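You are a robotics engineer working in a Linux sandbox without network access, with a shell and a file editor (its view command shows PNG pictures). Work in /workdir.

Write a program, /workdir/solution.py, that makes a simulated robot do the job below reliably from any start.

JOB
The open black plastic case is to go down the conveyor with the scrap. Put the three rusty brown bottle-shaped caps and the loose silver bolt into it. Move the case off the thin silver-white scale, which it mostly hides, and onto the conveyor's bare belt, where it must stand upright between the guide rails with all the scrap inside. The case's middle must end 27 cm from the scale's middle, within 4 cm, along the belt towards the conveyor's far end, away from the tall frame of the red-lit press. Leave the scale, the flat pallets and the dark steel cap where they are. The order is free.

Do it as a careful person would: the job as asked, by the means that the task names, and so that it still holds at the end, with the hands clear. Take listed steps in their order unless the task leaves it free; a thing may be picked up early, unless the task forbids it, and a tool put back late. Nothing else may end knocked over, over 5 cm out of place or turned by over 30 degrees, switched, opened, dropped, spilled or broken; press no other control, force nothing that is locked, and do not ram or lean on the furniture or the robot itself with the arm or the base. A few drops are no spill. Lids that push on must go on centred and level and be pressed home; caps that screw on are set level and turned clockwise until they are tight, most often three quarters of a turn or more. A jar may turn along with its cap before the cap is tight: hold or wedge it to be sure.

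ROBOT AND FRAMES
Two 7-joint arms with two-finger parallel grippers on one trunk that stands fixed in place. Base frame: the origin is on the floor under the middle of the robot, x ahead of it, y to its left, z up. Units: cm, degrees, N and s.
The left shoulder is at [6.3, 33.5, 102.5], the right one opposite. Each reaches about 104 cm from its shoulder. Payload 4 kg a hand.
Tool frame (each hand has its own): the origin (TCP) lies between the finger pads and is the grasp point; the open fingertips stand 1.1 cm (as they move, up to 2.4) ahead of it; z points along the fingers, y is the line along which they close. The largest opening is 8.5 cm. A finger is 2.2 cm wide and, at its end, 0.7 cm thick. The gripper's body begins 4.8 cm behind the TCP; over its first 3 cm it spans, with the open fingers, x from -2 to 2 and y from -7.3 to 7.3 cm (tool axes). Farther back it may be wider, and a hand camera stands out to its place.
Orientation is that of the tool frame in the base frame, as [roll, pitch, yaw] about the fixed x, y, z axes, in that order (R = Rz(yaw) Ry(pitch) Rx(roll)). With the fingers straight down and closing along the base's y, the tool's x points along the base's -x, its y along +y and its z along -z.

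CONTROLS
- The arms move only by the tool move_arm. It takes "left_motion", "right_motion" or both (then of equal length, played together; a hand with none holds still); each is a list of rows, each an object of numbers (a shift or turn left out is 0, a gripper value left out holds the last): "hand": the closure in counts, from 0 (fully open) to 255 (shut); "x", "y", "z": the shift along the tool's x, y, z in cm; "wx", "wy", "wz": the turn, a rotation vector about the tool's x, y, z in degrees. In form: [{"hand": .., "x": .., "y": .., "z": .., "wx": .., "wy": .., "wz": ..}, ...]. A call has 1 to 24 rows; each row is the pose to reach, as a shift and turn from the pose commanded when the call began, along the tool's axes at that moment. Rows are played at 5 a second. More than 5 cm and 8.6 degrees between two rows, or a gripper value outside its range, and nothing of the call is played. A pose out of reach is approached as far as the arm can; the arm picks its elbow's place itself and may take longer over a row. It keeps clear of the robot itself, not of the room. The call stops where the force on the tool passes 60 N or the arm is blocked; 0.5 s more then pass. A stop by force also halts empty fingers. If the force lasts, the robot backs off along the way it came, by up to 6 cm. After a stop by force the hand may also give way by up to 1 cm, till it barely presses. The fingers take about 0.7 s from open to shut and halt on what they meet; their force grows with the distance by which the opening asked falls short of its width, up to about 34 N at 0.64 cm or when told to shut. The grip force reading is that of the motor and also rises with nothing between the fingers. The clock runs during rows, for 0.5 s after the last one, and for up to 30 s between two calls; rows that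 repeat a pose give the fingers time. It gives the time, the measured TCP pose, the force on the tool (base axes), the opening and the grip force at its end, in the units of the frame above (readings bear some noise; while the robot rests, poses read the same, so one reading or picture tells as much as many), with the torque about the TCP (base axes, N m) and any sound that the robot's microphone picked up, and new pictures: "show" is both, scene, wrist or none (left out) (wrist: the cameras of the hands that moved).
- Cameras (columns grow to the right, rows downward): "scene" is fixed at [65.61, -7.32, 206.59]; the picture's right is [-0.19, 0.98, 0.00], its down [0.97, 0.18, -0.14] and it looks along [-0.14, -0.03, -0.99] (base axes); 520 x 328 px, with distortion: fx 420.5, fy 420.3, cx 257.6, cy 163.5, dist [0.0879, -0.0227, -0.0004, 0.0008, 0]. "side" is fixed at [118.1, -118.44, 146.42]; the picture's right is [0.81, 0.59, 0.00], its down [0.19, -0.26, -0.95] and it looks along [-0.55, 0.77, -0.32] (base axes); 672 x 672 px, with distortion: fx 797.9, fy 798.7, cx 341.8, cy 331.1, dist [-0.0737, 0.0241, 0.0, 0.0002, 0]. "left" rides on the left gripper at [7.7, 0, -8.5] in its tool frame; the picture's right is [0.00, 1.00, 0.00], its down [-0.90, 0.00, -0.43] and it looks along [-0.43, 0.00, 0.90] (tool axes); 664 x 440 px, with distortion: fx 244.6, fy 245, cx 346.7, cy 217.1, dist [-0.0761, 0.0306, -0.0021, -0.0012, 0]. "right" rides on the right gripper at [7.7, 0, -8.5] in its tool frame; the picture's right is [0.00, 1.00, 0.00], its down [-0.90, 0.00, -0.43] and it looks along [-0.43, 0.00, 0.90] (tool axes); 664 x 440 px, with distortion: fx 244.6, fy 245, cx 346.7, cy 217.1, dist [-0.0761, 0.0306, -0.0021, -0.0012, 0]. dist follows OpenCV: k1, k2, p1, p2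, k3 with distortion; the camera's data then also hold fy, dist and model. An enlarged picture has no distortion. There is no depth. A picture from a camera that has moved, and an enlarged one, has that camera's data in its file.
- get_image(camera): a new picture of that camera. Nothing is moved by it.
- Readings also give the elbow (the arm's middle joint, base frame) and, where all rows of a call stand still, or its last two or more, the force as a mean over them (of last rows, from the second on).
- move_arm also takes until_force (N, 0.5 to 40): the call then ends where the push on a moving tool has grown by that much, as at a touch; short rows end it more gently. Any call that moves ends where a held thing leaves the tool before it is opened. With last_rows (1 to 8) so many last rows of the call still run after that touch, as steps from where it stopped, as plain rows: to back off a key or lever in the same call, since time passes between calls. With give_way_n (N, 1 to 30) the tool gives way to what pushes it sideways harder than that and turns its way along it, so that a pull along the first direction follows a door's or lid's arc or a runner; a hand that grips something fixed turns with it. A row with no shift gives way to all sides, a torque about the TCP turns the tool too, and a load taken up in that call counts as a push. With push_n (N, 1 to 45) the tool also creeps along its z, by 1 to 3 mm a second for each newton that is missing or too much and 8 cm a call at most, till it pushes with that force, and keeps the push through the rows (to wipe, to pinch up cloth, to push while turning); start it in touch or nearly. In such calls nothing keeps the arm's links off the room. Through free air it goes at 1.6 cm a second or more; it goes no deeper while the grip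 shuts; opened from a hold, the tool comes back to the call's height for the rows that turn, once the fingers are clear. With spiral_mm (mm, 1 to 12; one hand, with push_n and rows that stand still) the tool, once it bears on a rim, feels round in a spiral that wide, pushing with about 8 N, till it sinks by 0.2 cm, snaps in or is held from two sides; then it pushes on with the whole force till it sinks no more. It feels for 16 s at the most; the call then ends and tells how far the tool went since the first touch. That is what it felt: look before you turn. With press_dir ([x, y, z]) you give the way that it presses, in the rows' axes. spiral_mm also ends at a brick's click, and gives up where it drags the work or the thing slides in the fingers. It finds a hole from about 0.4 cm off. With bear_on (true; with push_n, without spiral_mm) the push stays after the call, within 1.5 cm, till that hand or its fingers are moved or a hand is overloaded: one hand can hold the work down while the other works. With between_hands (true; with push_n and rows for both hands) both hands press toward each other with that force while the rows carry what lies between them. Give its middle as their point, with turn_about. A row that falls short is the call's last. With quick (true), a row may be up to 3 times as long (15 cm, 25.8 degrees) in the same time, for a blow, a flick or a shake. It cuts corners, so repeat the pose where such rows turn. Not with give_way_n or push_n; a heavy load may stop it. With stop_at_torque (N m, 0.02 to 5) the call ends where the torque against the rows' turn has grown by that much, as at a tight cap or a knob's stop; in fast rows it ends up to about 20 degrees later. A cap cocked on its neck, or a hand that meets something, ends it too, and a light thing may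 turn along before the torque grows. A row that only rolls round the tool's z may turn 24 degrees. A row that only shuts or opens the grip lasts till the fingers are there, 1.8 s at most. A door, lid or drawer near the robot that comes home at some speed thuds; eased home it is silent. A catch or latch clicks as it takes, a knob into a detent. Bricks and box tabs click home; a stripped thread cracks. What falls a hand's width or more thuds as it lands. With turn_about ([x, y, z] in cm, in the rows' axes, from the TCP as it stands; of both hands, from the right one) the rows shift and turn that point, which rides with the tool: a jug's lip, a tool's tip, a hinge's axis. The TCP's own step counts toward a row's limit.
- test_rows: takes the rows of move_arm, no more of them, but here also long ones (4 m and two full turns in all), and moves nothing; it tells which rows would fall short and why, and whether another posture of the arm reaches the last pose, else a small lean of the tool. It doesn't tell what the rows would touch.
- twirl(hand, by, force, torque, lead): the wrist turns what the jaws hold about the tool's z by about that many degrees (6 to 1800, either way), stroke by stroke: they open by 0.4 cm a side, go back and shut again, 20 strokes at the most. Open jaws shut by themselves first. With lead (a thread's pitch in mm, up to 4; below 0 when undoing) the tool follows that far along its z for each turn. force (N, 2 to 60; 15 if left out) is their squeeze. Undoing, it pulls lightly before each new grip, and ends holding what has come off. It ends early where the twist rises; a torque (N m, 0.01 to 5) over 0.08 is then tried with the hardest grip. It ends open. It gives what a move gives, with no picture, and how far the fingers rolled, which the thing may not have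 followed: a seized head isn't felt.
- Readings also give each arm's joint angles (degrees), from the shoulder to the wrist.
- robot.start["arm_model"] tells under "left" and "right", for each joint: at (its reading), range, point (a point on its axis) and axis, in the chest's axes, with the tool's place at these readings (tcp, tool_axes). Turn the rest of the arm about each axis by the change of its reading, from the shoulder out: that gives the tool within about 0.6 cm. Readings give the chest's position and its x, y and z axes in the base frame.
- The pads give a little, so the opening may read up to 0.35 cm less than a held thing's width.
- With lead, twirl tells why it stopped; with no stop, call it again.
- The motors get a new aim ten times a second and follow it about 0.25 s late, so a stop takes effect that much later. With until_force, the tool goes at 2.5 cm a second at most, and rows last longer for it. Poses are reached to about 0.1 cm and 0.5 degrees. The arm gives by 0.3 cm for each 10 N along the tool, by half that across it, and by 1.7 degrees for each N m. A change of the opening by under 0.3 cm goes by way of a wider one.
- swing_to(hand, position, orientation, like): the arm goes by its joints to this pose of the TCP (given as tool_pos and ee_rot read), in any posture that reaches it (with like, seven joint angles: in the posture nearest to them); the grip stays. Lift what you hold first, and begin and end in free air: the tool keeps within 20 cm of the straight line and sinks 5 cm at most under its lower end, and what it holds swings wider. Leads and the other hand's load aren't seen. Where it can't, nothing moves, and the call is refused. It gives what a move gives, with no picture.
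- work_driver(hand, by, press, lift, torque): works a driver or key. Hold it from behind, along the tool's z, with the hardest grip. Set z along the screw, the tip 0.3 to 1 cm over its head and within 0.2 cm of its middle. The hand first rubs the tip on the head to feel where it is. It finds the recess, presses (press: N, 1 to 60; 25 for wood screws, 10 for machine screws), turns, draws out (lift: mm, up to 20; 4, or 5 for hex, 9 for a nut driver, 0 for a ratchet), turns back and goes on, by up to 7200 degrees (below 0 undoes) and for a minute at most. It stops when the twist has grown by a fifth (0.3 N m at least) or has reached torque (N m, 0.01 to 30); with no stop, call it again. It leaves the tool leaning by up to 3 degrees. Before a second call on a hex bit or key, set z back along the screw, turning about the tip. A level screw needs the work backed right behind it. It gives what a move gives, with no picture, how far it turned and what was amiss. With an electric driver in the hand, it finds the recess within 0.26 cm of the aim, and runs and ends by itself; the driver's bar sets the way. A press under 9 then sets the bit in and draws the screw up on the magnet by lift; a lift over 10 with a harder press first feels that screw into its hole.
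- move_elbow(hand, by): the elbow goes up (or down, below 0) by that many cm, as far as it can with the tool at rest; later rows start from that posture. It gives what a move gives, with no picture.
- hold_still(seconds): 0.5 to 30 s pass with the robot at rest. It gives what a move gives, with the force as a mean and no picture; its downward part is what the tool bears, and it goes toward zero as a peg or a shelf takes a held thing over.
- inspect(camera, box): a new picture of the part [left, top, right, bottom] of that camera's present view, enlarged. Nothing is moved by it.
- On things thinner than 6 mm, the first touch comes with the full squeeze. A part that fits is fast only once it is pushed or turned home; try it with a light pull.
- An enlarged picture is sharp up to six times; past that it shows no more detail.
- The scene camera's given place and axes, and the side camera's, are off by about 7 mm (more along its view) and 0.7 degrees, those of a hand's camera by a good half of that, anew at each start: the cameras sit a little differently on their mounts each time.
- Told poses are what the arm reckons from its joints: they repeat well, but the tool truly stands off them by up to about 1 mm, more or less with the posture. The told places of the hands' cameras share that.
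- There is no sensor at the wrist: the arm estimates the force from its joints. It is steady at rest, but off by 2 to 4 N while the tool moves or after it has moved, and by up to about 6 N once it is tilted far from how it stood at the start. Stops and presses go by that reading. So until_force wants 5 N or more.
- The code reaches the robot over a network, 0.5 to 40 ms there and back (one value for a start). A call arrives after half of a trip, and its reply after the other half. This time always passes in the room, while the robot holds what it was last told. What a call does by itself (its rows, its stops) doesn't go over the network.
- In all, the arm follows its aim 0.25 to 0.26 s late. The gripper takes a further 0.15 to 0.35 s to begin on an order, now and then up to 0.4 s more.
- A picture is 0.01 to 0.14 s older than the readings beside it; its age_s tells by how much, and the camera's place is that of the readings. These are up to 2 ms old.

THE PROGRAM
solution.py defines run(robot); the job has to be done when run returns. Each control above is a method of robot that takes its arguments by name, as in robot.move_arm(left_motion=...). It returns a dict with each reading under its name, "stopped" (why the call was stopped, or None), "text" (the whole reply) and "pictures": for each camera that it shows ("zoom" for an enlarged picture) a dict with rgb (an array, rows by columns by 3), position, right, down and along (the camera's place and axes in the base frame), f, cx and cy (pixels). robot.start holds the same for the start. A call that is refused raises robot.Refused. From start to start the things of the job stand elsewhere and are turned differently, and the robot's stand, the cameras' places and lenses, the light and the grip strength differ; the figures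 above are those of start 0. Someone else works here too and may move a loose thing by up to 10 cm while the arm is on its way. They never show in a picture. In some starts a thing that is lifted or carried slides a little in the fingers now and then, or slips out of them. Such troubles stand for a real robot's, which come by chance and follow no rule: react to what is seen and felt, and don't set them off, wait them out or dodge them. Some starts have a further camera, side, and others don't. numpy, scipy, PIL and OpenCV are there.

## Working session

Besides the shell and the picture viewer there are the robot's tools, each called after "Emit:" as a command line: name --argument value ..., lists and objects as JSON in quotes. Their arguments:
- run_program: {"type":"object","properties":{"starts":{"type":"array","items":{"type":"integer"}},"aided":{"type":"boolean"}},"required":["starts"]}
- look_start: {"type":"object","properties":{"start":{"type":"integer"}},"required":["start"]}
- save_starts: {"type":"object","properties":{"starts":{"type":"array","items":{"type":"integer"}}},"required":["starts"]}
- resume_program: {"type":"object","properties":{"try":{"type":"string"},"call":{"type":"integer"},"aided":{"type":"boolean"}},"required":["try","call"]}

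Start 0 reads:
t: 0.0
left_tool_pos: [32.65, 18.73, 123.53]
left_ee_rot: [180.0, 0.0, 179.9]
left_force: [0.0, 0.0, 0.0]
left_wrist_torque: [0.0, 0.0, 0.0]
left_grip_width: 8.51
left_grip_force: 0.1
left_joint angles: [28.9, 0.5, 1.0, 71.0, 0.0, 108.4, 152.2]
left_elbow: [6.6, 33.29, 144.62]
right_tool_pos: [33.1, -55.22, 117.97]
right_ee_rot: [-180.0, 0.0, -180.0]
right_force: [0.0, 0.0, 0.0]
right_wrist_torque: [0.0, 0.0, 0.0]
right_grip_width: 8.51
right_grip_force: 0.0
right_joint angles: [-13.5, 5.1, 29.9, 77.1, -2.6, 98.4, -137.1]
right_elbow: [9.81, -34.59, 144.4]
chest position: [0.0, -0.0, 102.48]
chest axes: [[1.0, 0.0, 0.0], [0.0, 1.0, 0.0], [0.0, 0.0, 1.0]]
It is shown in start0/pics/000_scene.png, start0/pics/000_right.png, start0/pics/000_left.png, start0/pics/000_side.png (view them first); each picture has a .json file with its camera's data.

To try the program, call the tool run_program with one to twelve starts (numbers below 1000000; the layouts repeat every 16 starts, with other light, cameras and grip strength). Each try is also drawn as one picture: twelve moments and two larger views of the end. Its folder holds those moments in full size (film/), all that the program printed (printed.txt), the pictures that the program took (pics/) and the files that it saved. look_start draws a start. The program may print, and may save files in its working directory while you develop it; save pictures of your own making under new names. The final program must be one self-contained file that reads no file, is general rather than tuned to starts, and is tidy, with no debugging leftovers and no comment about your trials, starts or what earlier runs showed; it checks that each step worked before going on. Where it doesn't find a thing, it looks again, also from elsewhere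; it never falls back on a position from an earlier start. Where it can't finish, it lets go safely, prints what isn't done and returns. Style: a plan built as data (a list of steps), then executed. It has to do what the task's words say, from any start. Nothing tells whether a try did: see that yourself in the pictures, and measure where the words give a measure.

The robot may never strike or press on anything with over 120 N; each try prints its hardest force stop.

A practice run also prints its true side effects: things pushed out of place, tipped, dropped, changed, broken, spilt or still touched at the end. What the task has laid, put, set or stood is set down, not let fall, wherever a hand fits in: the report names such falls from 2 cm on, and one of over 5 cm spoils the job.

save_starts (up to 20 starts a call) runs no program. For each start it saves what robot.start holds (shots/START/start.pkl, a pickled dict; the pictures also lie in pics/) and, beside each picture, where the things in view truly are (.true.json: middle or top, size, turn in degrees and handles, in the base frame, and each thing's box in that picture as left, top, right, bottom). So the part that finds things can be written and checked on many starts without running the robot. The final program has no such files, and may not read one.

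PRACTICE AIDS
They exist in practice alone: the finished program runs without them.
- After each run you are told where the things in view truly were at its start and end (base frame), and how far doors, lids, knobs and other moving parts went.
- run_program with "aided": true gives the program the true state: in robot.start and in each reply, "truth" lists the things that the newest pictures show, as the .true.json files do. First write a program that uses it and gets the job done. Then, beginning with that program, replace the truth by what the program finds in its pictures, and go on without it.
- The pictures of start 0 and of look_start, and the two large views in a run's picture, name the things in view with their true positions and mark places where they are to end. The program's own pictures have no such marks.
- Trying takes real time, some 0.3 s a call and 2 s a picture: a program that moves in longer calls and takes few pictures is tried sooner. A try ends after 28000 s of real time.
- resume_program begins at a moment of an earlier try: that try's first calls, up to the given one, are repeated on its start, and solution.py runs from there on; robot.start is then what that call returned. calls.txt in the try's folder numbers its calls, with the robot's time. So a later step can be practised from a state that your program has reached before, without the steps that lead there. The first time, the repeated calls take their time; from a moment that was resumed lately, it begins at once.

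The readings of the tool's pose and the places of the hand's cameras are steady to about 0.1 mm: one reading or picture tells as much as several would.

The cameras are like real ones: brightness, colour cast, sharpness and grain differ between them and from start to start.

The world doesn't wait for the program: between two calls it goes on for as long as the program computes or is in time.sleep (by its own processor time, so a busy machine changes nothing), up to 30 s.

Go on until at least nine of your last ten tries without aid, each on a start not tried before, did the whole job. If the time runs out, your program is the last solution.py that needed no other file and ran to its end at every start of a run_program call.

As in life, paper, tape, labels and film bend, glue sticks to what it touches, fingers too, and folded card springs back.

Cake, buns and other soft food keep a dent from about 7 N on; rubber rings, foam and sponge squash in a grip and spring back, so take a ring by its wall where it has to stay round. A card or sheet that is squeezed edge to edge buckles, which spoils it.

```bash
cd /workdir; ls -laR . | head -50; cat start0/pics/*.json; nproc; free -g; python3 -c "import cv2, scipy, numpy; print(cv2.__version__, scipy.__version__, numpy.__version__)"
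```

```text
.:
total 16
drwxr-xr-x  4 agent agent 4096 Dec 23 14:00 .
drwxr-xr-x 22 root  root  4096 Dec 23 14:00 ..
drwxr-xr-x  2 agent agent 4096 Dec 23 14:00 pics
drwxr-xr-x  3 agent agent 4096 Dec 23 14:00 start0

./pics:
total 8
drwxr-xr-x 2 agent agent 4096 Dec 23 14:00 .
drwxr-xr-x 4 agent agent 4096 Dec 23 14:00 ..

./start0:
total 12
drwxr-xr-x 3 agent agent 4096 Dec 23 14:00 .
drwxr-xr-x 4 agent agent 4096 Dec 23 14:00 ..
drwxr-xr-x 2 agent agent 4096 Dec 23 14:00 pics

./start0/pics:
total 1552
drwxr-xr-x 2 agent agent   4096 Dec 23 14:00 .
drwxr-xr-x 3 agent agent   4096 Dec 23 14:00 ..
-rw-r--r-- 1 agent agent    271 Jan  1  1970 000_left.json
-rw-r--r-- 1 agent agent 357918 Jan  1  1970 000_left.png
-rw-r--r-- 1 agent agent    270 Jan  1  1970 000_right.json
-rw-r--r-- 1 agent agent 359284 Jan  1  1970 000_right.png
-rw-r--r-- 1 agent agent    274 Jan  1  1970 000_scene.json
-rw-r--r-- 1 agent agent 224775 Jan  1  1970 000_scene.png
-rw-r--r-- 1 agent agent    272 Jan  1  1970 000_side.json
-rw-r--r-- 1 agent agent 616200 Jan  1  1970 000_side.png
{"position": [24.98, 18.71, 131.97], "right": [0.0016, 1.0, 0.0008], "down": [0.9031, -0.0018, 0.4295], "along": [0.4295, -0.0, -0.9031], "f": 244.6, "cx": 346.7, "cy": 217.1, "fy": 245.0, "dist": [-0.0761, 0.0306, -0.0021, -0.0012, 0], "model": "radial", "age_s": 0.035}{"position": [25.42, -55.23, 126.44], "right": [0.0, 1.0, 0.0007], "down": [0.9025, -0.0004, 0.4308], "along": [0.4308, 0.0007, -0.9025], "f": 244.6, "cx": 346.7, "cy": 217.1, "fy": 245.0, "dist": [-0.0761, 0.0306, -0.0021, -0.0012, 0], "model": "radial", "age_s": 0.05}{"position": [65.61, -7.32, 206.59], "right": [-0.1862, 0.9825, 0.0], "down": [0.973, 0.1844, -0.1385], "along": [-0.1361, -0.0258, -0.9904], "f": 420.5, "cx": 257.6, "cy": 163.5, "fy":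 420.3, "dist": [0.0879, -0.0227, -0.0004, 0.0008, 0], "model": "radial", "age_s": 0.103}{"position": [118.1, -118.44, 146.42], "right": [0.8108, 0.5854, 0.0], "down": [0.1887, -0.2613, -0.9466], "along": [-0.5541, 0.7675, -0.3223], "f": 797.9, "cx": 341.8, "cy": 331.1, "fy": 798.7, "dist": [-0.0737, 0.0241, 0.0, 0.0002, 0], "model": "radial", "age_s": 0.093}2
               total        used        free      shared  buff/cache   available
Mem:               3           0           3           0           0           3
Swap:              0           0           0
4.12.0 1.16.1 2.3.5
```

View /workdir/start0/pics/000_scene.png

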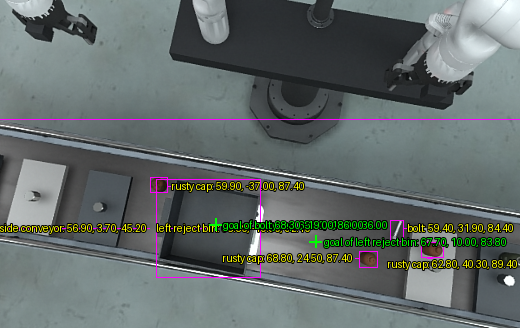

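View /workdir/start0/pics/000_side.png

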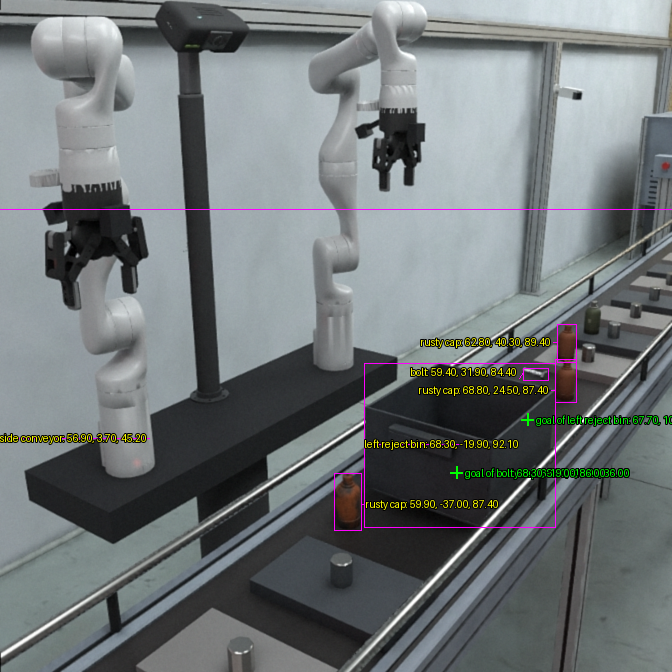

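View /workdir/start0/pics/000_left.png

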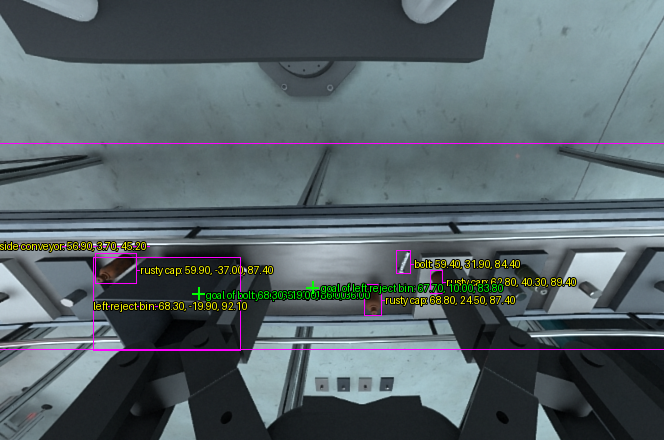

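View /workdir/start0/pics/000_right.png

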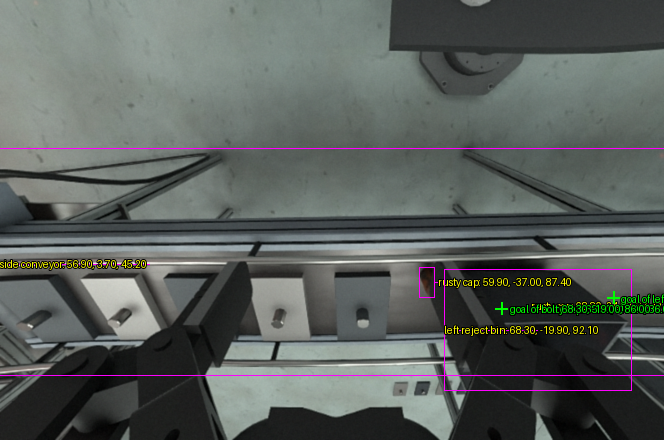

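Emit:
save_starts --starts '[0,1,2,3,4,5,6,7,8,9,10,11,12,13,14,15]'

```text
shots/0: start.pkl, pics/000_scene.true.json, pics/000_right.true.json, pics/000_left.true.json, pics/000_side.true.json
shots/1: start.pkl, pics/000_scene.true.json, pics/000_right.true.json, pics/000_left.true.json, pics/000_side.true.json
shots/2: start.pkl, pics/000_scene.true.json, pics/000_right.true.json, pics/000_left.true.json, pics/000_side.true.json
shots/3: start.pkl, pics/000_scene.true.json, pics/000_right.true.json, pics/000_left.true.json, pics/000_side.true.json
shots/4: start.pkl, pics/000_scene.true.json, pics/000_right.true.json, pics/000_left.true.json, pics/000_side.true.json
shots/5: start.pkl, pics/000_scene.true.json, pics/000_right.true.json, pics/000_left.true.json, pics/000_side.true.json
shots/6: start.pkl, pics/000_scene.true.json, pics/000_right.true.json, pics/000_left.true.json, pics/000_side.true.json
shots/7: start.pkl, pics/000_scene.true.json, pics/000_right.true.json, pics/000_left.true.json, pics/000_side.true.json
shots/8: start.pkl, pics/000_scene.true.json, pics/000_right.true.json, pics/000_left.true.json, pics/000_side.true.json
shots/9: start.pkl, pics/000_scene.true.json, pics/000_right.true.json, pics/000_left.true.json, pics/000_side.true.json
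shots/10: start.pkl, pics/000_scene.true.json, pics/000_right.true.json, pics/000_left.true.json, pics/000_side.true.json
shots/11: start.pkl, pics/000_scene.true.json, pics/000_right.true.json, pics/000_left.true.json, pics/000_side.true.json
shots/12: start.pkl, pics/000_scene.true.json, pics/000_right.true.json, pics/000_left.true.json, pics/000_side.true.json
shots/13: start.pkl, pics/000_scene.true.json, pics/000_right.true.json, pics/000_left.true.json, pics/000_side.true.json
shots/14: start.pkl, pics/000_scene.true.json, pics/000_right.true.json, pics/000_left.true.json, pics/000_side.true.json
shots/15: start.pkl, pics/000_scene.true.json, pics/000_right.true.json, pics/000_left.true.json, pics/000_side.true.json
```

```bash
cd /workdir; ls shots/0 shots/0/pics; for c in scene left right side; do echo $c; cat shots/0/pics/000_$c.true.json; echo; done; python3 -c "
import pickle
d=pickle.load(open('shots/0/start.pkl','rb'))
for k,v in d.items():
    if k=='pictures':
        for c,p in v.items(): print(c,{a:(b if a!='rgb' else b.shape) for a,b in p.items()})
    else: print(k,':',v)
"
```

```text
shots/0:
pics
start.pkl

shots/0/pics:
000_left.json
000_left.png
000_left.true.json
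000_right.json
000_right.png
000_right.true.json
000_scene.json
000_scene.png
000_scene.true.json
000_side.json
000_side.png
000_side.true.json
scene
{"time_s": 0.0, "things": [{"name": "rusty cap", "centre": [59.9, -37.0, 87.4], "size": [3.7, 3.6, 7.8], "yaw": -58.0, "tilt": 0, "foot_top_z": [83.5, 91.3], "box": [150, 177, 167, 192]}, {"name": "left reject bin", "centre": [68.3, -19.9, 92.1], "size": [20.6, 23.8, 13.5], "yaw": 0.0, "tilt": 0, "foot_top_z": [85.3, 98.9], "handles": [[68.3, -31.6, 96.7]], "box": [156, 179, 260, 277]}, {"name": "rusty cap", "centre": [62.8, 40.3, 89.4], "size": [3.7, 3.6, 7.8], "yaw": 75.0, "tilt": 0, "foot_top_z": [85.5, 93.3], "box": [421, 242, 443, 257]}, {"name": "rusty cap", "centre": [68.8, 24.5, 87.4], "size": [3.7, 3.6, 7.8], "yaw": -128.0, "tilt": 0, "foot_top_z": [83.5, 91.3], "box": [359, 251, 377, 267]}, {"name": "bolt", "centre": [59.4, 31.9, 84.4], "size": [5.8, 2.0, 1.7], "yaw": 164.0, "tilt": 0, "foot_top_z": [83.5, 85.2], "box": [390, 220, 403, 241]}, {"name": "side conveyor", "centre": [56.9, 3.7, 45.2], "size": [60.5, 557.5, 91.1], "yaw": 0.0, "tilt": 0, "foot_top_z": [-0.3, 90.8], "box": [-13, 119, 529, 334]}]}
left
{"time_s": 0.0, "things": [{"name": "rusty cap", "centre": [59.9, -37.0, 87.4], "size": [3.7, 3.6, 7.8], "yaw": -58.0, "tilt": 0, "foot_top_z": [83.5, 91.3], "box": [95, 253, 136, 283]}, {"name": "left reject bin", "centre": [68.3, -19.9, 92.1], "size": [20.6, 23.8, 13.5], "yaw": 0.0, "tilt": 0, "foot_top_z": [85.3, 98.9], "handles": [[68.3, -31.6, 96.7]], "box": [93, 257, 240, 350]}, {"name": "rusty cap", "centre": [62.8, 40.3, 89.4], "size": [3.7, 3.6, 7.8], "yaw": 75.0, "tilt": 0, "foot_top_z": [85.5, 93.3], "box": [430, 270, 442, 293]}, {"name": "rusty cap", "centre": [68.8, 24.5, 87.4], "size": [3.7, 3.6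, 7.8], "yaw": -128.0, "tilt": 0, "foot_top_z": [83.5, 91.3], "box": [364, 284, 381, 315]}, {"name": "bolt", "centre": [59.4, 31.9, 84.4], "size": [5.8, 2.0, 1.7], "yaw": 164.0, "tilt": 0, "foot_top_z": [83.5, 85.2], "box": [396, 250, 410, 273]}, {"name": "side conveyor", "centre": [56.9, 3.7, 45.2], "size": [60.5, 557.5, 91.1], "yaw": 0.0, "tilt": 0, "foot_top_z": [-0.3, 90.8], "box": [-9, 143, 699, 349]}]}
right
{"time_s": 0.0, "things": [{"name": "rusty cap", "centre": [59.9, -37.0, 87.4], "size": [3.7, 3.6, 7.8], "yaw": -58.0, "tilt": 0, "foot_top_z": [83.5, 91.3], "box": [419, 267, 434, 297]}, {"name": "left reject bin", "centre": [68.3, -19.9, 92.1], "size": [20.6, 23.8, 13.5], "yaw": 0.0, "tilt": 0, "foot_top_z": [85.3, 98.9], "handles": [[68.3, -31.6, 96.7]], "box": [444, 269, 631, 390]}, {"name": "rusty cap", "centre": [62.8, 40.3, 89.4], "size": [3.7, 3.6, 7.8], "yaw": 75.0, "tilt": 0, "foot_top_z": [85.5, 93.3]}, {"name": "rusty cap", "centre": [68.8, 24.5, 87.4], "size": [3.7, 3.6, 7.8], "yaw": -128.0, "tilt": 0, "foot_top_z": [83.5, 91.3], "box": [664, 295, 696, 323]}, {"name": "bolt", "centre": [59.4, 31.9, 84.4], "size": [5.8, 2.0, 1.7], "yaw": 164.0, "tilt": 0, "foot_top_z": [83.5, 85.2]}, {"name": "side conveyor", "centre": [56.9, 3.7, 45.2], "size": [60.5, 557.5, 91.1], "yaw": 0.0, "tilt": 0, "foot_top_z": [-0.3, 90.8], "box": [-12, 148, 702, 375]}]}
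side
{"time_s": 0.0, "things": [{"name": "rusty cap", "centre": [59.9, -37.0, 87.4], "size": [3.7, 3.6, 7.8], "yaw": -58.0, "tilt": 0, "foot_top_z": [83.5, 91.3], "box": [334, 473, 361, 530]}, {"name": "left reject bin", "centre": [68.3, -19.9, 92.1], "size": [20.6, 23.8, 13.5], "yaw": 0.0, "tilt": 0, "foot_top_z": [85.3, 98.9], "handles": [[68.3, -31.6, 96.7]], "box": [364, 363, 555, 527]}, {"name": "rusty cap", "centre": [62.8, 40.3, 89.4], "size": [3.7, 3.6, 7.8], "yaw": 75.0, "tilt": 0, "foot_top_z": [85.5, 93.3], "box": [557, 324, 576, 362]}, {"name": "rusty cap", "centre": [68.8, 24.5, 87.4], "size": [3.7, 3.6, 7.8], "yaw": -128.0, "tilt": 0, "foot_top_z": [83.5, 91.3], "box": [555, 359, 576, 402]}, {"name": "bolt", "centre": [59.4, 31.9, 84.4], "size": [5.8, 2.0, 1.7], "yaw": 164.0, "tilt": 0, "foot_top_z": [83.5, 85.2], "box": [523, 368, 548, 380]}, {"name": "side conveyor", "centre": [56.9, 3.7, 45.2], "size": [60.5, 557.5, 91.1], "yaw": 0.0, "tilt": 0, "foot_top_z": [-0.3, 90.8], "box": [-3, 209, 687, 673]}]}
stopped : None
text : t: 0.0
left_tool_pos: [32.65, 18.73, 123.53]
left_ee_rot: [180.0, 0.0, 179.9]
left_force: [0.0, 0.0, 0.0]
left_wrist_torque: [0.0, 0.0, 0.0]
left_grip_width: 8.51
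left_grip_force: 0.1
left_joint angles: [28.9, 0.5, 1.0, 71.0, 0.0, 108.4, 152.2]
left_elbow: [6.6, 33.29, 144.62]
right_tool_pos: [33.1, -55.22, 117.97]
right_ee_rot: [-180.0, 0.0, -180.0]
right_force: [0.0, 0.0, 0.0]
right_wrist_torque: [0.0, 0.0, 0.0]
right_grip_width: 8.51
right_grip_force: 0.0
right_joint angles: [-13.5, 5.1, 29.9, 77.1, -2.6, 98.4, -137.1]
right_elbow: [9.81, -34.59, 144.4]
chest position: [0.0, -0.0, 102.48]
chest axes: [[1.0, 0.0, 0.0], [0.0, 1.0, 0.0], [0.0, 0.0, 1.0]]
t : 0.0
left_tool_pos : [32.65, 18.73, 123.53]
left_ee_rot : [180.0, 0.0, 179.9]
left_force : [0.0, 0.0, 0.0]
left_wrist_torque : [0.0, 0.0, 0.0]
left_grip_width : 8.51
left_grip_force : 0.1
left_joint angles : [28.9, 0.5, 1.0, 71.0, 0.0, 108.4, 152.2]
left_elbow : [6.6, 33.29, 144.62]
right_tool_pos : [33.1, -55.22, 117.97]
right_ee_rot : [-180.0, 0.0, -180.0]
right_force : [0.0, 0.0, 0.0]
right_wrist_torque : [0.0, 0.0, 0.0]
right_grip_width : 8.51
right_grip_force : 0.0
right_joint angles : [-13.5, 5.1, 29.9, 77.1, -2.6, 98.4, -137.1]
right_elbow : [9.81, -34.59, 144.4]
chest position : [0.0, -0.0, 102.48]
chest axes : [[1.0, 0.0, 0.0], [0.0, 1.0, 0.0], [0.0, 0.0, 1.0]]
scene {'position': array([ 65.61,  -7.32, 206.59]), 'right': array([-0.1862,  0.9825,  0.    ]), 'down': array([ 0.973 ,  0.1844, -0.1385]), 'along': array([-0.1361, -0.0258, -0.9904]), 'f': 420.5, 'cx': 257.6, 'cy': 163.5, 'fy': 420.3, 'dist': array([ 0.0879, -0.0227, -0.0004,  0.0008,  0.    ]), 'model': 'radial', 'age_s': 0.103, 'rgb': (328, 520, 3)}
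right {'position': array([ 25.42, -55.23, 126.44]), 'right': array([0.e+00, 1.e+00, 7.e-04]), 'down': array([ 9.025e-01, -4.000e-04,  4.308e-01]), 'along': array([ 4.308e-01,  7.000e-04, -9.025e-01]), 'f': 244.6, 'cx': 346.7, 'cy': 217.1, 'fy': 245.0, 'dist': array([-0.0761,  0.0306, -0.0021, -0.0012,  0.    ]), 'model': 'radial', 'age_s': 0.05, 'rgb': (440, 664, 3)}
left {'position': array([ 24.98,  18.71, 131.97]), 'right': array([1.6e-03, 1.0e+00, 8.0e-04]), 'down': array([ 0.9031, -0.0018,  0.4295]), 'along': array([ 0.4295, -0.    , -0.9031]), 'f': 244.6, 'cx': 346.7, 'cy': 217.1, 'fy': 245.0, 'dist': array([-0.0761,  0.0306, -0.0021, -0.0012,  0.    ]), 'model': 'radial', 'age_s': 0.035, 'rgb': (440, 664, 3)}
side {'position': array([ 118.1 , -118.44,  146.42]), 'right': array([0.8108, 0.5854, 0.    ]), 'down': array([ 0.1887, -0.2613, -0.9466]), 'along': array([-0.5541,  0.7675, -0.3223]), 'f': 797.9, 'cx': 341.8, 'cy': 331.1, 'fy': 798.7, 'dist': array([-0.0737,  0.0241,  0.    ,  0.0002,  0.    ]), 'model': 'radial', 'age_s': 0.093, 'rgb': (672, 672, 3)}
arm_model : {'left': {'at': [28.9, 0.53, 0.97, 71.05, -0.01, 108.45, 152.16], 'range': [[-175.0, 175.0], [-126.0, 126.0], [-175.0, 175.0], [2.0, 145.0], [-175.0, 175.0], [-117.0, 117.0], [-175.0, 175.0]], 'point': [[6.0, 33.0, -12.84], [6.26, 33.47, 0.0], [6.74, 33.93, 21.04], [6.61, 33.28, 42.07], [23.78, 23.45, 48.66], [32.66, 18.73, 52.01], [32.64, 18.71, 35.26]], 'axis': [[0.0, 0.0, -1.0], [0.4834, 0.8754, 0.0], [0.0081, -0.0045, 1.0], [0.4684, 0.8835, 0.0002], [0.8382, -0.4444, 0.316], [0.4684, 0.8835, 0.0], [-0.0005, 0.0003, -1.0]], 'slides': [False, False, False, False, False, False, False], 'tcp': [32.63, 18.72, 21.06], 'tool_axes': [[-1.0, 0.0015, 0.0005], [0.0015, 1.0, 0.0003], [-0.0005, 0.0003, -1.0]]},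 'right': {'at': [-13.49, 5.12, 29.88, 77.13, -2.62, 98.4, -137.12], 'range': [[-175.0, 175.0], [-126.0, 126.0], [-175.0, 175.0], [2.0, 145.0], [-175.0, 175.0], [-117.0, 117.0], [-175.0, 175.0]], 'point': [[6.0, -33.0, -12.84], [5.87, -33.52, 0.0], [7.55, -34.58, 20.95], [9.81, -34.55, 41.88], [25.36, -48.12, 44.9], [33.05, -55.24, 46.45], [33.07, -55.22, 29.71]], 'axis': [[0.0, 0.0, 1.0], [0.2332, 0.9724, 0.0], [-0.0868, 0.0208, -0.996], [0.6847, 0.7275, -0.0445], [-0.7248, 0.6732, -0.1464], [0.6805, 0.7328, 0.0007], [-0.0007, -0.0003, 1.0]], 'slides': [False, False, False, False, False, False, False], 'tcp': [33.08, -55.22, 15.5], 'tool_axes': [[-1.0, 0.0, -0.0007], [0.0, 1.0, 0.0003], [0.0007, 0.0003, -1.0]]}}
```

```bash
cd /workdir; cat > util.py <<'E'
import pickle, json, glob, numpy as np, cv2
def load(s):
    d=pickle.load(open(f'/workdir/shots/{s}/start.pkl','rb'))
    T={}
    for f in glob.glob(f'/workdir/shots/{s}/pics/*.true.json'):
        for t in json.load(open(f))['things']:
            T[(t['name'],tuple(t['centre']))]=t
    return d,list(T.values())
E
python3 -c "
from util import *
for s in range(16):
    d,T=load(s)
    print('---',s,list(d['pictures']),d['left_tool_pos'],d['left_ee_rot'],d['right_tool_pos'],d['right_ee_rot'],d['chest position'])
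    for c in ['scene','side','left']:
        if c in d['pictures']:
            p=d['pictures'][c]; print('   ',c,p['position'],p['along'],p['right'],p['f'],p['rgb'].shape)
    for t in sorted(T,key=lambda t:t['name']): print('  ',t['name'],t['centre'],t['size'],t['yaw'],t['tilt'],t['foot_top_z'],t.get('handles'))
"
```

```text
--- 0 ['scene', 'right', 'left', 'side'] [32.65, 18.73, 123.53] [180.0, 0.0, 179.9] [33.1, -55.22, 117.97] [-180.0, 0.0, -180.0] [0.0, -0.0, 102.48]
    scene [ 65.61  -7.32 206.59] [-0.1361 -0.0258 -0.9904] [-0.1862  0.9825  0.    ] 420.5 (328, 520, 3)
    side [ 118.1  -118.44  146.42] [-0.5541  0.7675 -0.3223] [0.8108 0.5854 0.    ] 797.9 (672, 672, 3)
    left [ 24.98  18.71 131.97] [ 0.4295 -0.     -0.9031] [1.6e-03 1.0e+00 8.0e-04] 244.6 (440, 664, 3)
   bolt [59.4, 31.9, 84.4] [5.8, 2.0, 1.7] 164.0 0 [83.5, 85.2] None
   left reject bin [68.3, -19.9, 92.1] [20.6, 23.8, 13.5] 0.0 0 [85.3, 98.9] [[68.3, -31.6, 96.7]]
   rusty cap [59.9, -37.0, 87.4] [3.7, 3.6, 7.8] -58.0 0 [83.5, 91.3] None
   rusty cap [62.8, 40.3, 89.4] [3.7, 3.6, 7.8] 75.0 0 [85.5, 93.3] None
   rusty cap [68.8, 24.5, 87.4] [3.7, 3.6, 7.8] -128.0 0 [83.5, 91.3] None
   side conveyor [56.9, 3.7, 45.2] [60.5, 557.5, 91.1] 0.0 0 [-0.3, 90.8] None
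--- 1 ['scene', 'right', 'left', 'side'] [35.31, 12.94, 117.99] [-180.0, 0.0, 180.0] [32.09, -56.33, 118.0] [-180.0, 0.0, -180.0] [0.01, 0.0, 102.48]
    scene [ 45.48  -7.1  209.32] [ 0.0537 -0.0475 -0.9974] [-0.6624 -0.7491  0.    ] 376.5 (328, 520, 3)
    side [146.17 -40.91 129.56] [-0.9235  0.3185 -0.2138] [0.326  0.9454 0.    ] 497.3 (672, 672, 3)
    left [ 27.59  12.95 126.43] [ 4.312e-01 -7.000e-04 -9.023e-01] [1.8e-03 1.0e+00 1.0e-04] 244.6 (440, 664, 3)
   bolt [60.0, 5.8, 84.4] [5.8, 2.0, 1.7] -164.0 0 [83.5, 85.2] None
   left reject bin [65.5, -20.3, 92.1] [20.6, 23.8, 13.5] 0.0 0 [85.3, 98.9] [[65.5, -32.0, 96.7]]
   rusty cap [62.9, -36.6, 87.4] [3.7, 3.6, 7.8] -61.0 0 [83.5, 91.3] None
   rusty cap [60.6, 45.5, 89.4] [3.7, 3.6, 7.8] 156.0 0 [85.5, 93.3] None
   rusty cap [64.1, 26.1, 87.4] [3.7, 3.6, 7.8] -177.0 0 [83.5, 91.3] None
   side conveyor [56.9, -1.3, 45.2] [60.5, 557.5, 91.1] 0.0 0 [-0.3, 90.8] None
--- 2 ['scene', 'right', 'left', 'side'] [33.88, 16.34, 117.98] [-180.0, 0.0, 180.0] [35.7, -11.79, 117.97] [-180.0, -0.1, -180.0] [0.01, -0.02, 102.48]
    scene [ 48.35  -3.57 200.56] [ 0.0487 -0.0022 -0.9988] [-0.0442 -0.999   0.    ] 433.1 (328, 520, 3)
    side [ 49.05 -87.88 138.15] [ 0.0084  0.9001 -0.4356] [ 1.     -0.0093  0.    ] 664.3 (672, 672, 3)
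    left [ 26.2   16.32 126.41] [ 4.287e-01  2.000e-04 -9.035e-01] [-4.e-04  1.e+00 -0.e+00] 244.6 (440, 664, 3)
   bolt [59.4, 25.2, 84.4] [5.8, 2.0, 1.7] 167.0 0 [83.5, 85.2] None
   left reject bin [65.5, -21.8, 92.1] [20.6, 23.8, 13.5] 0.0 0 [85.3, 98.9] [[65.5, -33.5, 96.7]]
   rusty cap [57.9, -39.5, 87.4] [3.7, 3.6, 7.8] -14.0 0 [83.5, 91.3] None
   rusty cap [72.8, 38.9, 89.4] [3.7, 3.6, 7.8] 6.0 0 [85.5, 93.3] None
   rusty cap [65.0, 14.0, 87.4] [3.7, 3.6, 7.8] -171.0 0 [83.5, 91.3] None
   side conveyor [56.9, -1.3, 45.2] [60.5, 557.5, 91.1] 0.0 0 [-0.3, 90.8] None
--- 3 ['scene', 'right', 'left', 'side'] [34.53, 14.82, 117.97] [180.0, -0.1, -180.0] [36.1, -10.83, 117.99] [-179.9, 0.1, 180.0] [-0.01, 0.0, 102.48]
    scene [ 40.78  -8.38 201.5 ] [ 0.1439  0.029  -0.9892] [ 0.1974 -0.9803  0.    ] 433.1 (328, 520, 3)
    side [176.19  25.85 143.7 ] [-0.9478 -0.1364 -0.2882] [-0.1424  0.9898  0.    ] 712.2 (672, 672, 3)
    left [ 26.9   14.83 126.41] [ 4.288e-01 -4.000e-04 -9.033e-01] [-1.e-03  1.e+00 -9.e-04] 244.6 (440, 664, 3)
   bolt [53.6, -2.1, 84.4] [5.8, 2.0, 1.7] -92.0 0 [83.5, 85.2] None
   left reject bin [65.5, -16.4, 92.1] [20.6, 23.8, 13.5] 0.0 0 [85.3, 98.9] [[65.5, -28.1, 96.7]]
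   parts scale [65.5, -13.5, 84.4] [17.0, 22.0, 1.8] 180.0 0 [83.5, 85.3] None
   rusty cap [58.6, -35.8, 87.4] [3.7, 3.6, 7.8] -162.0 0 [83.5, 91.3] None
   rusty cap [72.5, 46.5, 89.4] [3.7, 3.6, 7.8] -105.0 0 [85.5, 93.3] None
   rusty cap [74.3, 13.2, 87.4] [3.7, 3.6, 7.8] 42.0 0 [83.5, 91.3] None
   side conveyor [56.9, 3.7, 45.2] [60.5, 557.5, 91.1] 0.0 0 [-0.3, 90.8] None
--- 4 ['scene', 'right', 'left', 'side'] [35.9, 11.17, 117.99] [180.0, 0.0, -180.0] [29.61, -58.87, 117.98] [180.0, 0.0, 179.9] [-0.0, -0.0, 102.48]
    scene [ 62.69 -16.65 205.82] [-0.0915  0.0031 -0.9958] [0.0337 0.9994 0.    ] 418.2 (328, 520, 3)
    side [139.86  29.68 128.85] [-0.9014 -0.3511 -0.2532] [-0.363   0.9318  0.    ] 540.6 (672, 672, 3)
    left [ 28.17  11.16 126.38] [ 4.297e-01 -1.000e-04 -9.030e-01] [5.e-04 1.e+00 1.e-04] 244.6 (440, 664, 3)
   bolt [67.1, 9.9, 84.4] [5.8, 2.0, 1.7] 128.0 0 [83.5, 85.2] None
   left reject bin [65.5, -22.6, 92.1] [20.6, 23.8, 13.5] 0.0 0 [85.3, 98.9] [[65.5, -34.3, 96.7]]
   rusty cap [72.7, -40.9, 87.4] [3.7, 3.6, 7.8] 42.0 0 [83.5, 91.3] None
   rusty cap [66.0, 35.0, 89.4] [3.7, 3.6, 7.8] 10.0 0 [85.5, 93.3] None
   rusty cap [68.6, -3.4, 87.4] [3.7, 3.6, 7.8] 81.0 0 [83.5, 91.3] None
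   side conveyor [56.9, -1.3, 45.2] [60.5, 557.5, 91.1] 0.0 0 [-0.3, 90.8] None
--- 5 ['scene', 'right', 'left', 'side'] [45.65, 5.71, 118.0] [-180.0, 0.0, 180.0] [38.31, -25.45, 118.02] [-180.0, 0.1, 180.0] [0.01, 0.0, 102.47]
    scene [ 71.8  -29.07 193.24] [-0.2178  0.1347 -0.9667] [0.5259 0.8505 0.    ] 433.1 (328, 520, 3)
    side [  9.9  -81.11 142.  ] [ 0.5225  0.7186 -0.4588] [ 0.8088 -0.5881  0.    ] 700.2 (672, 672, 3)
    left [ 37.96   5.68 126.42] [ 4.296e-01 -7.000e-04 -9.030e-01] [-9.0e-04  1.0e+00 -1.2e-03] 244.6 (440, 664, 3)
   bolt [56.0, -6.5, 84.4] [5.8, 2.0, 1.7] 147.0 0 [83.5, 85.2] None
   conveyor pallet [64.4, 28.5, 86.2] [20.0, 12.0, 5.5] 1.0 0 [83.5, 89.0] None
   left reject bin [65.5, -33.3, 92.1] [20.6, 23.8, 13.5] 0.0 0 [85.3, 98.9] [[65.5, -45.0, 96.7]]
   parts scale [65.5, -30.4, 84.4] [17.0, 22.0, 1.8] 180.0 0 [83.5, 85.3] None
   rusty cap [57.9, -50.5, 87.4] [3.7, 3.6, 7.8] -131.0 0 [83.5, 91.3] None
   rusty cap [57.4, 26.8, 89.4] [3.7, 3.6, 7.8] -78.0 0 [85.5, 93.3] None
   rusty cap [69.4, 2.9, 87.4] [3.7, 3.6, 7.8] -96.0 0 [83.5, 91.3] None
   side conveyor [56.9, -6.3, 45.2] [60.5, 557.5, 91.1] 0.0 0 [-0.3, 90.8] None
--- 6 ['scene', 'right', 'left', 'side'] [35.15, 13.38, 118.0] [180.0, 0.0, -180.0] [30.65, -57.85, 121.71] [-180.0, 0.0, 180.0] [0.01, 0.01, 102.48]
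    scene [ 68.77 -14.82 206.37] [-0.1495 -0.0114 -0.9887] [-0.0761  0.9971  0.    ] 407.2 (328, 520, 3)
    side [145.61  25.23 129.31] [-0.9151 -0.3123 -0.2552] [-0.323   0.9464  0.    ] 537.7 (672, 672, 3)
    left [ 27.5   13.4  126.39] [ 4.301e-01  1.000e-04 -9.028e-01] [-9.e-04  1.e+00 -3.e-04] 244.6 (440, 664, 3)
   bolt [62.0, 7.1, 84.4] [5.8, 2.0, 1.7] 77.0 0 [83.5, 85.2] None
   left reject bin [70.5, -23.3, 92.1] [20.6, 23.8, 13.5] 0.0 0 [85.3, 98.9] [[70.5, -35.0, 96.7]]
   rusty cap [76.0, -42.3, 87.4] [3.7, 3.6, 7.8] 29.0 0 [83.5, 91.3] None
   rusty cap [70.0, 34.2, 89.4] [3.7, 3.6, 7.8] 176.0 0 [85.5, 93.3] None
   rusty cap [77.7, 22.4, 87.4] [3.7, 3.6, 7.8] -102.0 0 [83.5, 91.3] None
   side conveyor [61.9, -1.3, 45.2] [60.5, 557.5, 91.1] 0.0 0 [-0.3, 90.8] None
--- 7 ['scene', 'right', 'left', 'side'] [36.2, 10.45, 117.99] [-180.0, 0.0, -180.0] [29.72, -23.04, 123.09] [-180.0, 0.0, -180.0] [0.0, 0.0, 102.47]
    scene [ 79.55 -36.24 195.18] [-0.2722  0.2484 -0.9296] [0.674  0.7387 0.    ] 380.8 (328, 520, 3)
    side [141.05 -19.49 141.37] [-0.9177  0.1258 -0.3768] [0.1359 0.9907 0.    ] 493.4 (672, 672, 3)
    left [ 28.54  10.43 126.41] [ 0.4319 -0.0014 -0.9019] [ 9.0e-04  1.0e+00 -1.1e-03] 244.6 (440, 664, 3)
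   bolt [59.5, 16.8, 84.4] [5.8, 2.0, 1.7] -68.0 0 [83.5, 85.2] None
   left reject bin [65.5, -31.0, 92.1] [20.6, 23.8, 13.5] 0.0 0 [85.3, 98.9] [[65.5, -42.7, 96.7]]
   rusty cap [58.6, -50.4, 87.4] [3.7, 3.6, 7.8] -75.0 0 [83.5, 91.3] None
   rusty cap [72.4, 30.8, 89.4] [3.7, 3.6, 7.8] -46.0 0 [85.5, 93.3] None
   rusty cap [72.9, -11.1, 87.4] [3.7, 3.6, 7.8] 56.0 0 [83.5, 91.3] None
   side conveyor [56.9, -11.3, 45.2] [60.5, 557.5, 91.1] 0.0 0 [-0.3, 90.8] None
--- 8 ['scene', 'right', 'left', 'side'] [35.96, 50.33, 118.03] [-180.0, 0.0, 179.9] [39.82, -41.88, 118.02] [180.0, 0.0, 180.0] [0.02, 0.01, 102.49]
    scene [ 43.15  29.75 216.6 ] [-0.0024  0.0845 -0.9964] [0.9996 0.0284 0.    ] 404.7 (328, 520, 3)
    side [ 55.07 119.95 151.  ] [-0.1193 -0.837  -0.534 ] [-0.99    0.1411  0.    ] 583.4 (672, 672, 3)
    left [ 28.28  50.3  126.43] [ 4.305e-01 -2.000e-04 -9.026e-01] [2.1e-03 1.0e+00 8.0e-04] 244.6 (440, 664, 3)
   bolt [53.5, 52.4, 84.4] [5.8, 2.0, 1.7] -154.0 0 [83.5, 85.2] None
   left reject bin [61.2, 31.4, 92.1] [20.6, 23.8, 13.5] 45.0 0 [85.3, 98.9] [[69.5, 23.1, 96.7]]
   parts scale [59.2, 33.5, 84.4] [17.0, 22.0, 1.8] -135.0 0 [83.5, 85.3] None
   rusty cap [82.7, 25.5, 87.4] [3.7, 3.6, 7.8] 8.0 0 [83.5, 91.3] None
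   rusty cap [19.7, 76.6, 89.4] [3.7, 3.6, 7.8] -56.0 0 [85.5, 93.3] None
   rusty cap [44.5, 62.6, 87.4] [3.7, 3.6, 7.8] 47.0 0 [83.5, 91.3] None
   side conveyor [41.1, 39.3, 45.2] [60.5, 557.5, 91.1] 45.0 0 [-0.3, 90.8] None
--- 9 ['scene', 'right', 'left', 'side'] [36.45, 9.3, 118.04] [-179.9, 0.1, 180.0] [28.4, -59.83, 120.26] [179.9, -0.1, 179.9] [0.01, -0.02, 102.49]
    scene [ 59.26 -11.   208.12] [-0.0301 -0.0802 -0.9963] [-0.9365  0.3508  0.    ] 229.9 (328, 520, 3)
    side [162.64 120.45 144.51] [-0.6048 -0.7598 -0.2386] [-0.7824  0.6227  0.    ] 829.4 (672, 672, 3)
    left [ 28.72   9.24 126.45] [ 4.317e-01 -9.000e-04 -9.020e-01] [ 9.e-04  1.e+00 -6.e-04] 244.6 (440, 664, 3)
   bolt [58.0, -2.7, 84.4] [5.8, 2.0, 1.7] 47.0 0 [83.5, 85.2] None
   left reject bin [65.5, -27.2, 92.1] [20.6, 23.8, 13.5] 0.0 0 [85.3, 98.9] [[65.5, -38.9, 96.7]]
   rusty cap [73.5, -47.0, 87.4] [3.7, 3.6, 7.8] 170.0 0 [83.5, 91.3] None
   rusty cap [67.0, 36.7, 89.4] [3.7, 3.6, 7.8] -83.0 0 [85.5, 93.3] None
   rusty cap [69.9, 7.2, 87.4] [3.7, 3.6, 7.8] 113.0 0 [83.5, 91.3] None
   side conveyor [56.9, -6.3, 45.2] [60.5, 557.5, 91.1] 0.0 0 [-0.3, 90.8] None
--- 10 ['scene', 'right', 'left', 'side'] [35.37, 12.82, 122.22] [180.0, 0.0, -180.0] [32.66, -18.67, 124.31] [180.0, 0.0, -180.0] [-0.0, -0.01, 102.49]
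    scene [ 65.12  -3.34 201.43] [-0.1272 -0.042  -0.991 ] [-0.3137  0.9495  0.    ] 363.1 (328, 520, 3)
    side [129.48 -44.05 145.44] [-0.7788  0.4259 -0.4606] [0.4798 0.8774 0.    ] 543.4 (672, 672, 3)
    left [ 27.68  12.86 130.63] [ 0.4295  0.0013 -0.9031] [-1.6e-03  1.0e+00  7.0e-04] 244.6 (440, 664, 3)
   bolt [56.9, 8.5, 84.4] [5.8, 2.0, 1.7] -109.0 0 [83.5, 85.2] None
   left reject bin [65.5, -26.5, 92.1] [20.6, 23.8, 13.5] 0.0 0 [85.3, 98.9] [[65.5, -38.2, 96.7]]
   rusty cap [62.5, -42.9, 87.4] [3.7, 3.6, 7.8] 57.0 0 [83.5, 91.3] None
   rusty cap [71.7, 38.5, 89.4] [3.7, 3.6, 7.8] -14.0 0 [85.5, 93.3] None
   rusty cap [66.0, -5.1, 87.4] [3.7, 3.6, 7.8] 112.0 0 [83.5, 91.3] None
   side conveyor [56.9, -6.3, 45.2] [60.5, 557.5, 91.1] 0.0 0 [-0.3, 90.8] None
--- 11 ['scene', 'right', 'left', 'side'] [35.56, 12.14, 118.02] [-179.9, 0.0, 180.0] [32.19, -19.5, 123.92] [180.0, 0.0, -180.0] [0.03, 0.0, 102.49]
    scene [ 73.2  -16.48 195.57] [-0.2337  0.0852 -0.9686] [0.3427 0.9394 0.    ] 431.9 (328, 520, 3)
    side [ -0.43 -71.11 135.99] [ 0.6383  0.6777 -0.3651] [ 0.728  -0.6856  0.    ] 596.9 (672, 672, 3)
    left [ 27.95  12.18 126.41] [ 4.300e-01 -5.000e-04 -9.029e-01] [-9.e-04  1.e+00 -1.e-03] 244.6 (440, 664, 3)
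   bolt [74.1, 10.1, 84.4] [5.8, 2.0, 1.7] 88.0 0 [83.5, 85.2] None
   left reject bin [67.8, -24.9, 92.1] [20.6, 23.8, 13.5] 0.0 0 [85.3, 98.9] [[67.8, -36.6, 96.7]]
   rusty cap [59.7, -45.9, 87.4] [3.7, 3.6, 7.8] -90.0 0 [83.5, 91.3] None
   rusty cap [59.5, 34.8, 89.4] [3.7, 3.6, 7.8] 53.0 0 [85.5, 93.3] None
   rusty cap [55.6, 14.3, 87.4] [3.7, 3.6, 7.8] -19.0 0 [83.5, 91.3] None
   side conveyor [56.9, -1.3, 45.2] [60.5, 557.5, 91.1] 0.0 0 [-0.3, 90.8] None
--- 12 ['scene', 'right', 'left', 'side'] [33.9, 16.3, 122.03] [-180.0, 0.0, -180.0] [32.18, -56.24, 118.02] [-180.0, 0.0, -179.9] [0.0, -0.01, 102.48]
    scene [ 70.79  -7.44 207.49] [-0.1779 -0.0189 -0.9839] [-0.1055  0.9944  0.    ] 433.1 (328, 520, 3)
    side [ -1.41 -86.78 126.46] [ 0.5443  0.8093 -0.2208] [ 0.8298 -0.558   0.    ] 829.4 (672, 672, 3)
    left [ 26.24  16.26 130.45] [ 4.315e-01  3.000e-04 -9.021e-01] [-1.6e-03  1.0e+00 -4.0e-04] 244.6 (440, 664, 3)
   bolt [66.3, 11.4, 84.4] [5.8, 2.0, 1.7] -176.0 0 [83.5, 85.2] None
   left reject bin [68.4, -19.9, 92.1] [20.6, 23.8, 13.5] 0.0 0 [85.3, 98.9] [[68.4, -31.6, 96.7]]
   rusty cap [57.9, -35.9, 87.4] [3.7, 3.6, 7.8] 82.0 0 [83.5, 91.3] None
   rusty cap [59.3, 41.9, 89.4] [3.7, 3.6, 7.8] 123.0 0 [85.5, 93.3] None
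   rusty cap [68.2, 23.7, 87.4] [3.7, 3.6, 7.8] 5.0 0 [83.5, 91.3] None
   side conveyor [56.9, 3.7, 45.2] [60.5, 557.5, 91.1] 0.0 0 [-0.3, 90.8] None
--- 13 ['scene', 'right', 'left', 'side'] [36.54, 8.78, 120.69] [-180.0, 0.0, 179.9] [38.42, -25.35, 118.04] [179.9, 0.1, 179.9] [0.0, 0.01, 102.48]
    scene [ 70.14  -7.36 200.76] [-0.1369 -0.065  -0.9884] [-0.4286  0.9035  0.    ] 366.6 (328, 520, 3)
    side [ 98.15 -85.93 137.85] [-0.5172  0.7485 -0.415 ] [0.8227 0.5685 0.    ] 647.9 (672, 672, 3)
    left [ 28.83   8.8  129.15] [ 0.4318 -0.0016 -0.902 ] [ 2.4e-03  1.0e+00 -5.0e-04] 244.6 (440, 664, 3)
   bolt [73.4, -3.0, 84.4] [5.8, 2.0, 1.7] 100.0 0 [83.5, 85.2] None
   left reject bin [65.5, -31.9, 92.1] [20.6, 23.8, 13.5] 0.0 0 [85.3, 98.9] [[65.5, -43.6, 96.7]]
   parts scale [65.5, -29.0, 84.4] [17.0, 22.0, 1.8] 180.0 0 [83.5, 85.3] None
   rusty cap [60.5, -50.4, 87.4] [3.7, 3.6, 7.8] 167.0 0 [83.5, 91.3] None
   rusty cap [68.9, 33.6, 89.4] [3.7, 3.6, 7.8] -61.0 0 [85.5, 93.3] None
   rusty cap [57.9, -3.9, 87.4] [3.7, 3.6, 7.8] 95.0 0 [83.5, 91.3] None
   side conveyor [56.9, -11.3, 45.2] [60.5, 557.5, 91.1] 0.0 0 [-0.3, 90.8] None
--- 14 ['scene', 'right', 'left', 'side'] [36.91, 7.55, 121.53] [180.0, 0.0, -179.9] [38.49, -25.28, 117.95] [179.7, -0.1, 179.6] [-0.01, -0.01, 102.49]
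    scene [ 84.9  -17.53 194.4 ] [-0.2987  0.1271 -0.9459] [0.3916 0.9201 0.    ] 400.4 (328, 520, 3)
    side [141.56  -4.55 137.99] [-0.9431 -0.0137 -0.3322] [-0.0146  0.9999  0.    ] 484.2 (672, 672, 3)
    left [ 29.21   7.49 129.93] [ 0.4311  0.0011 -0.9024] [-7.e-04  1.e+00  1.e-03] 244.6 (440, 664, 3)
   bolt [61.2, -7.3, 84.4] [5.8, 2.0, 1.7] 10.0 0 [83.5, 85.2] None
   left reject bin [65.5, -29.4, 92.1] [20.6, 23.8, 13.5] 0.0 0 [85.3, 98.9] [[65.5, -41.1, 96.7]]
   parts scale [65.5, -26.5, 84.4] [17.0, 22.0, 1.8] 180.0 0 [83.5, 85.3] None
   rusty cap [69.4, -45.4, 87.4] [3.7, 3.6, 7.8] -91.0 0 [83.5, 91.3] None
   rusty cap [71.8, 32.4, 89.4] [3.7, 3.6, 7.8] 64.0 0 [85.5, 93.3] None
   rusty cap [57.6, -2.3, 87.4] [3.7, 3.6, 7.8] -162.0 0 [83.5, 91.3] None
   side conveyor [56.9, -1.3, 45.2] [60.5, 557.5, 91.1] 0.0 0 [-0.3, 90.8] None
--- 15 ['scene', 'right', 'left', 'side'] [35.29, 13.07, 117.99] [180.0, 0.0, 180.0] [39.82, -22.99, 118.06] [180.0, 0.1, 180.0] [0.01, 0.01, 102.49]
    scene [ 79.89  11.28 194.91] [-0.2712 -0.1971 -0.9421] [-0.5878  0.809   0.    ] 334.1 (328, 520, 3)
    side [109.21 -72.6  140.31] [-0.6616  0.6163 -0.4272] [0.6816 0.7317 0.    ] 600.1 (672, 672, 3)
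    left [ 27.64  13.11 126.41] [ 0.4288  0.0016 -0.9034] [-8.0e-04  1.0e+00  1.3e-03] 244.6 (440, 664, 3)
   bolt [60.3, 19.1, 84.4] [5.8, 2.0, 1.7] 57.0 0 [83.5, 85.2] None
   left reject bin [65.5, -28.7, 92.1] [20.6, 23.8, 13.5] 0.0 0 [85.3, 98.9] [[65.5, -40.4, 96.7]]
   parts scale [65.5, -25.8, 84.4] [17.0, 22.0, 1.8] 180.0 0 [83.5, 85.3] None
   rusty cap [57.3, -48.7, 87.4] [3.7, 3.6, 7.8] 72.0 0 [83.5, 91.3] None
   rusty cap [59.8, 36.2, 89.4] [3.7, 3.6, 7.8] 59.0 0 [85.5, 93.3] None
   rusty cap [57.1, 1.7, 87.4] [3.7, 3.6, 7.8] 83.0 0 [83.5, 91.3] None
   side conveyor [56.9, -1.3, 45.2] [60.5, 557.5, 91.1] 0.0 0 [-0.3, 90.8] None
```

```bash
cd /workdir; mkdir -p v; python3 -c "
from util import *
for cam,W,H in [('scene',520,380),('side',520,480),('left',520,380)]:
  ims=[]
  for s in range(16):
    d,T=load(s)
    c=np.zeros((H,W,3),np.uint8)
    if cam in d['pictures']:
        im=d['pictures'][cam]['rgb'][:,:,::-1]
        k=min(W/im.shape[1],H/im.shape[0]); im=cv2.resize(im,None,fx=k,fy=k,interpolation=cv2.INTER_AREA)[:H,:W]
        c[:im.shape[0],:im.shape[1]]=im
    cv2.putText(c,str(s),(5,20),0,.7,(0,255,255),2)
    ims.append(c)
  cv2.imwrite(f'v/all_{cam}.png',np.vstack([np.hstack(ims[i*4:i*4+4]) for i in range(4)]))
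"
```

```text
(no output)
```

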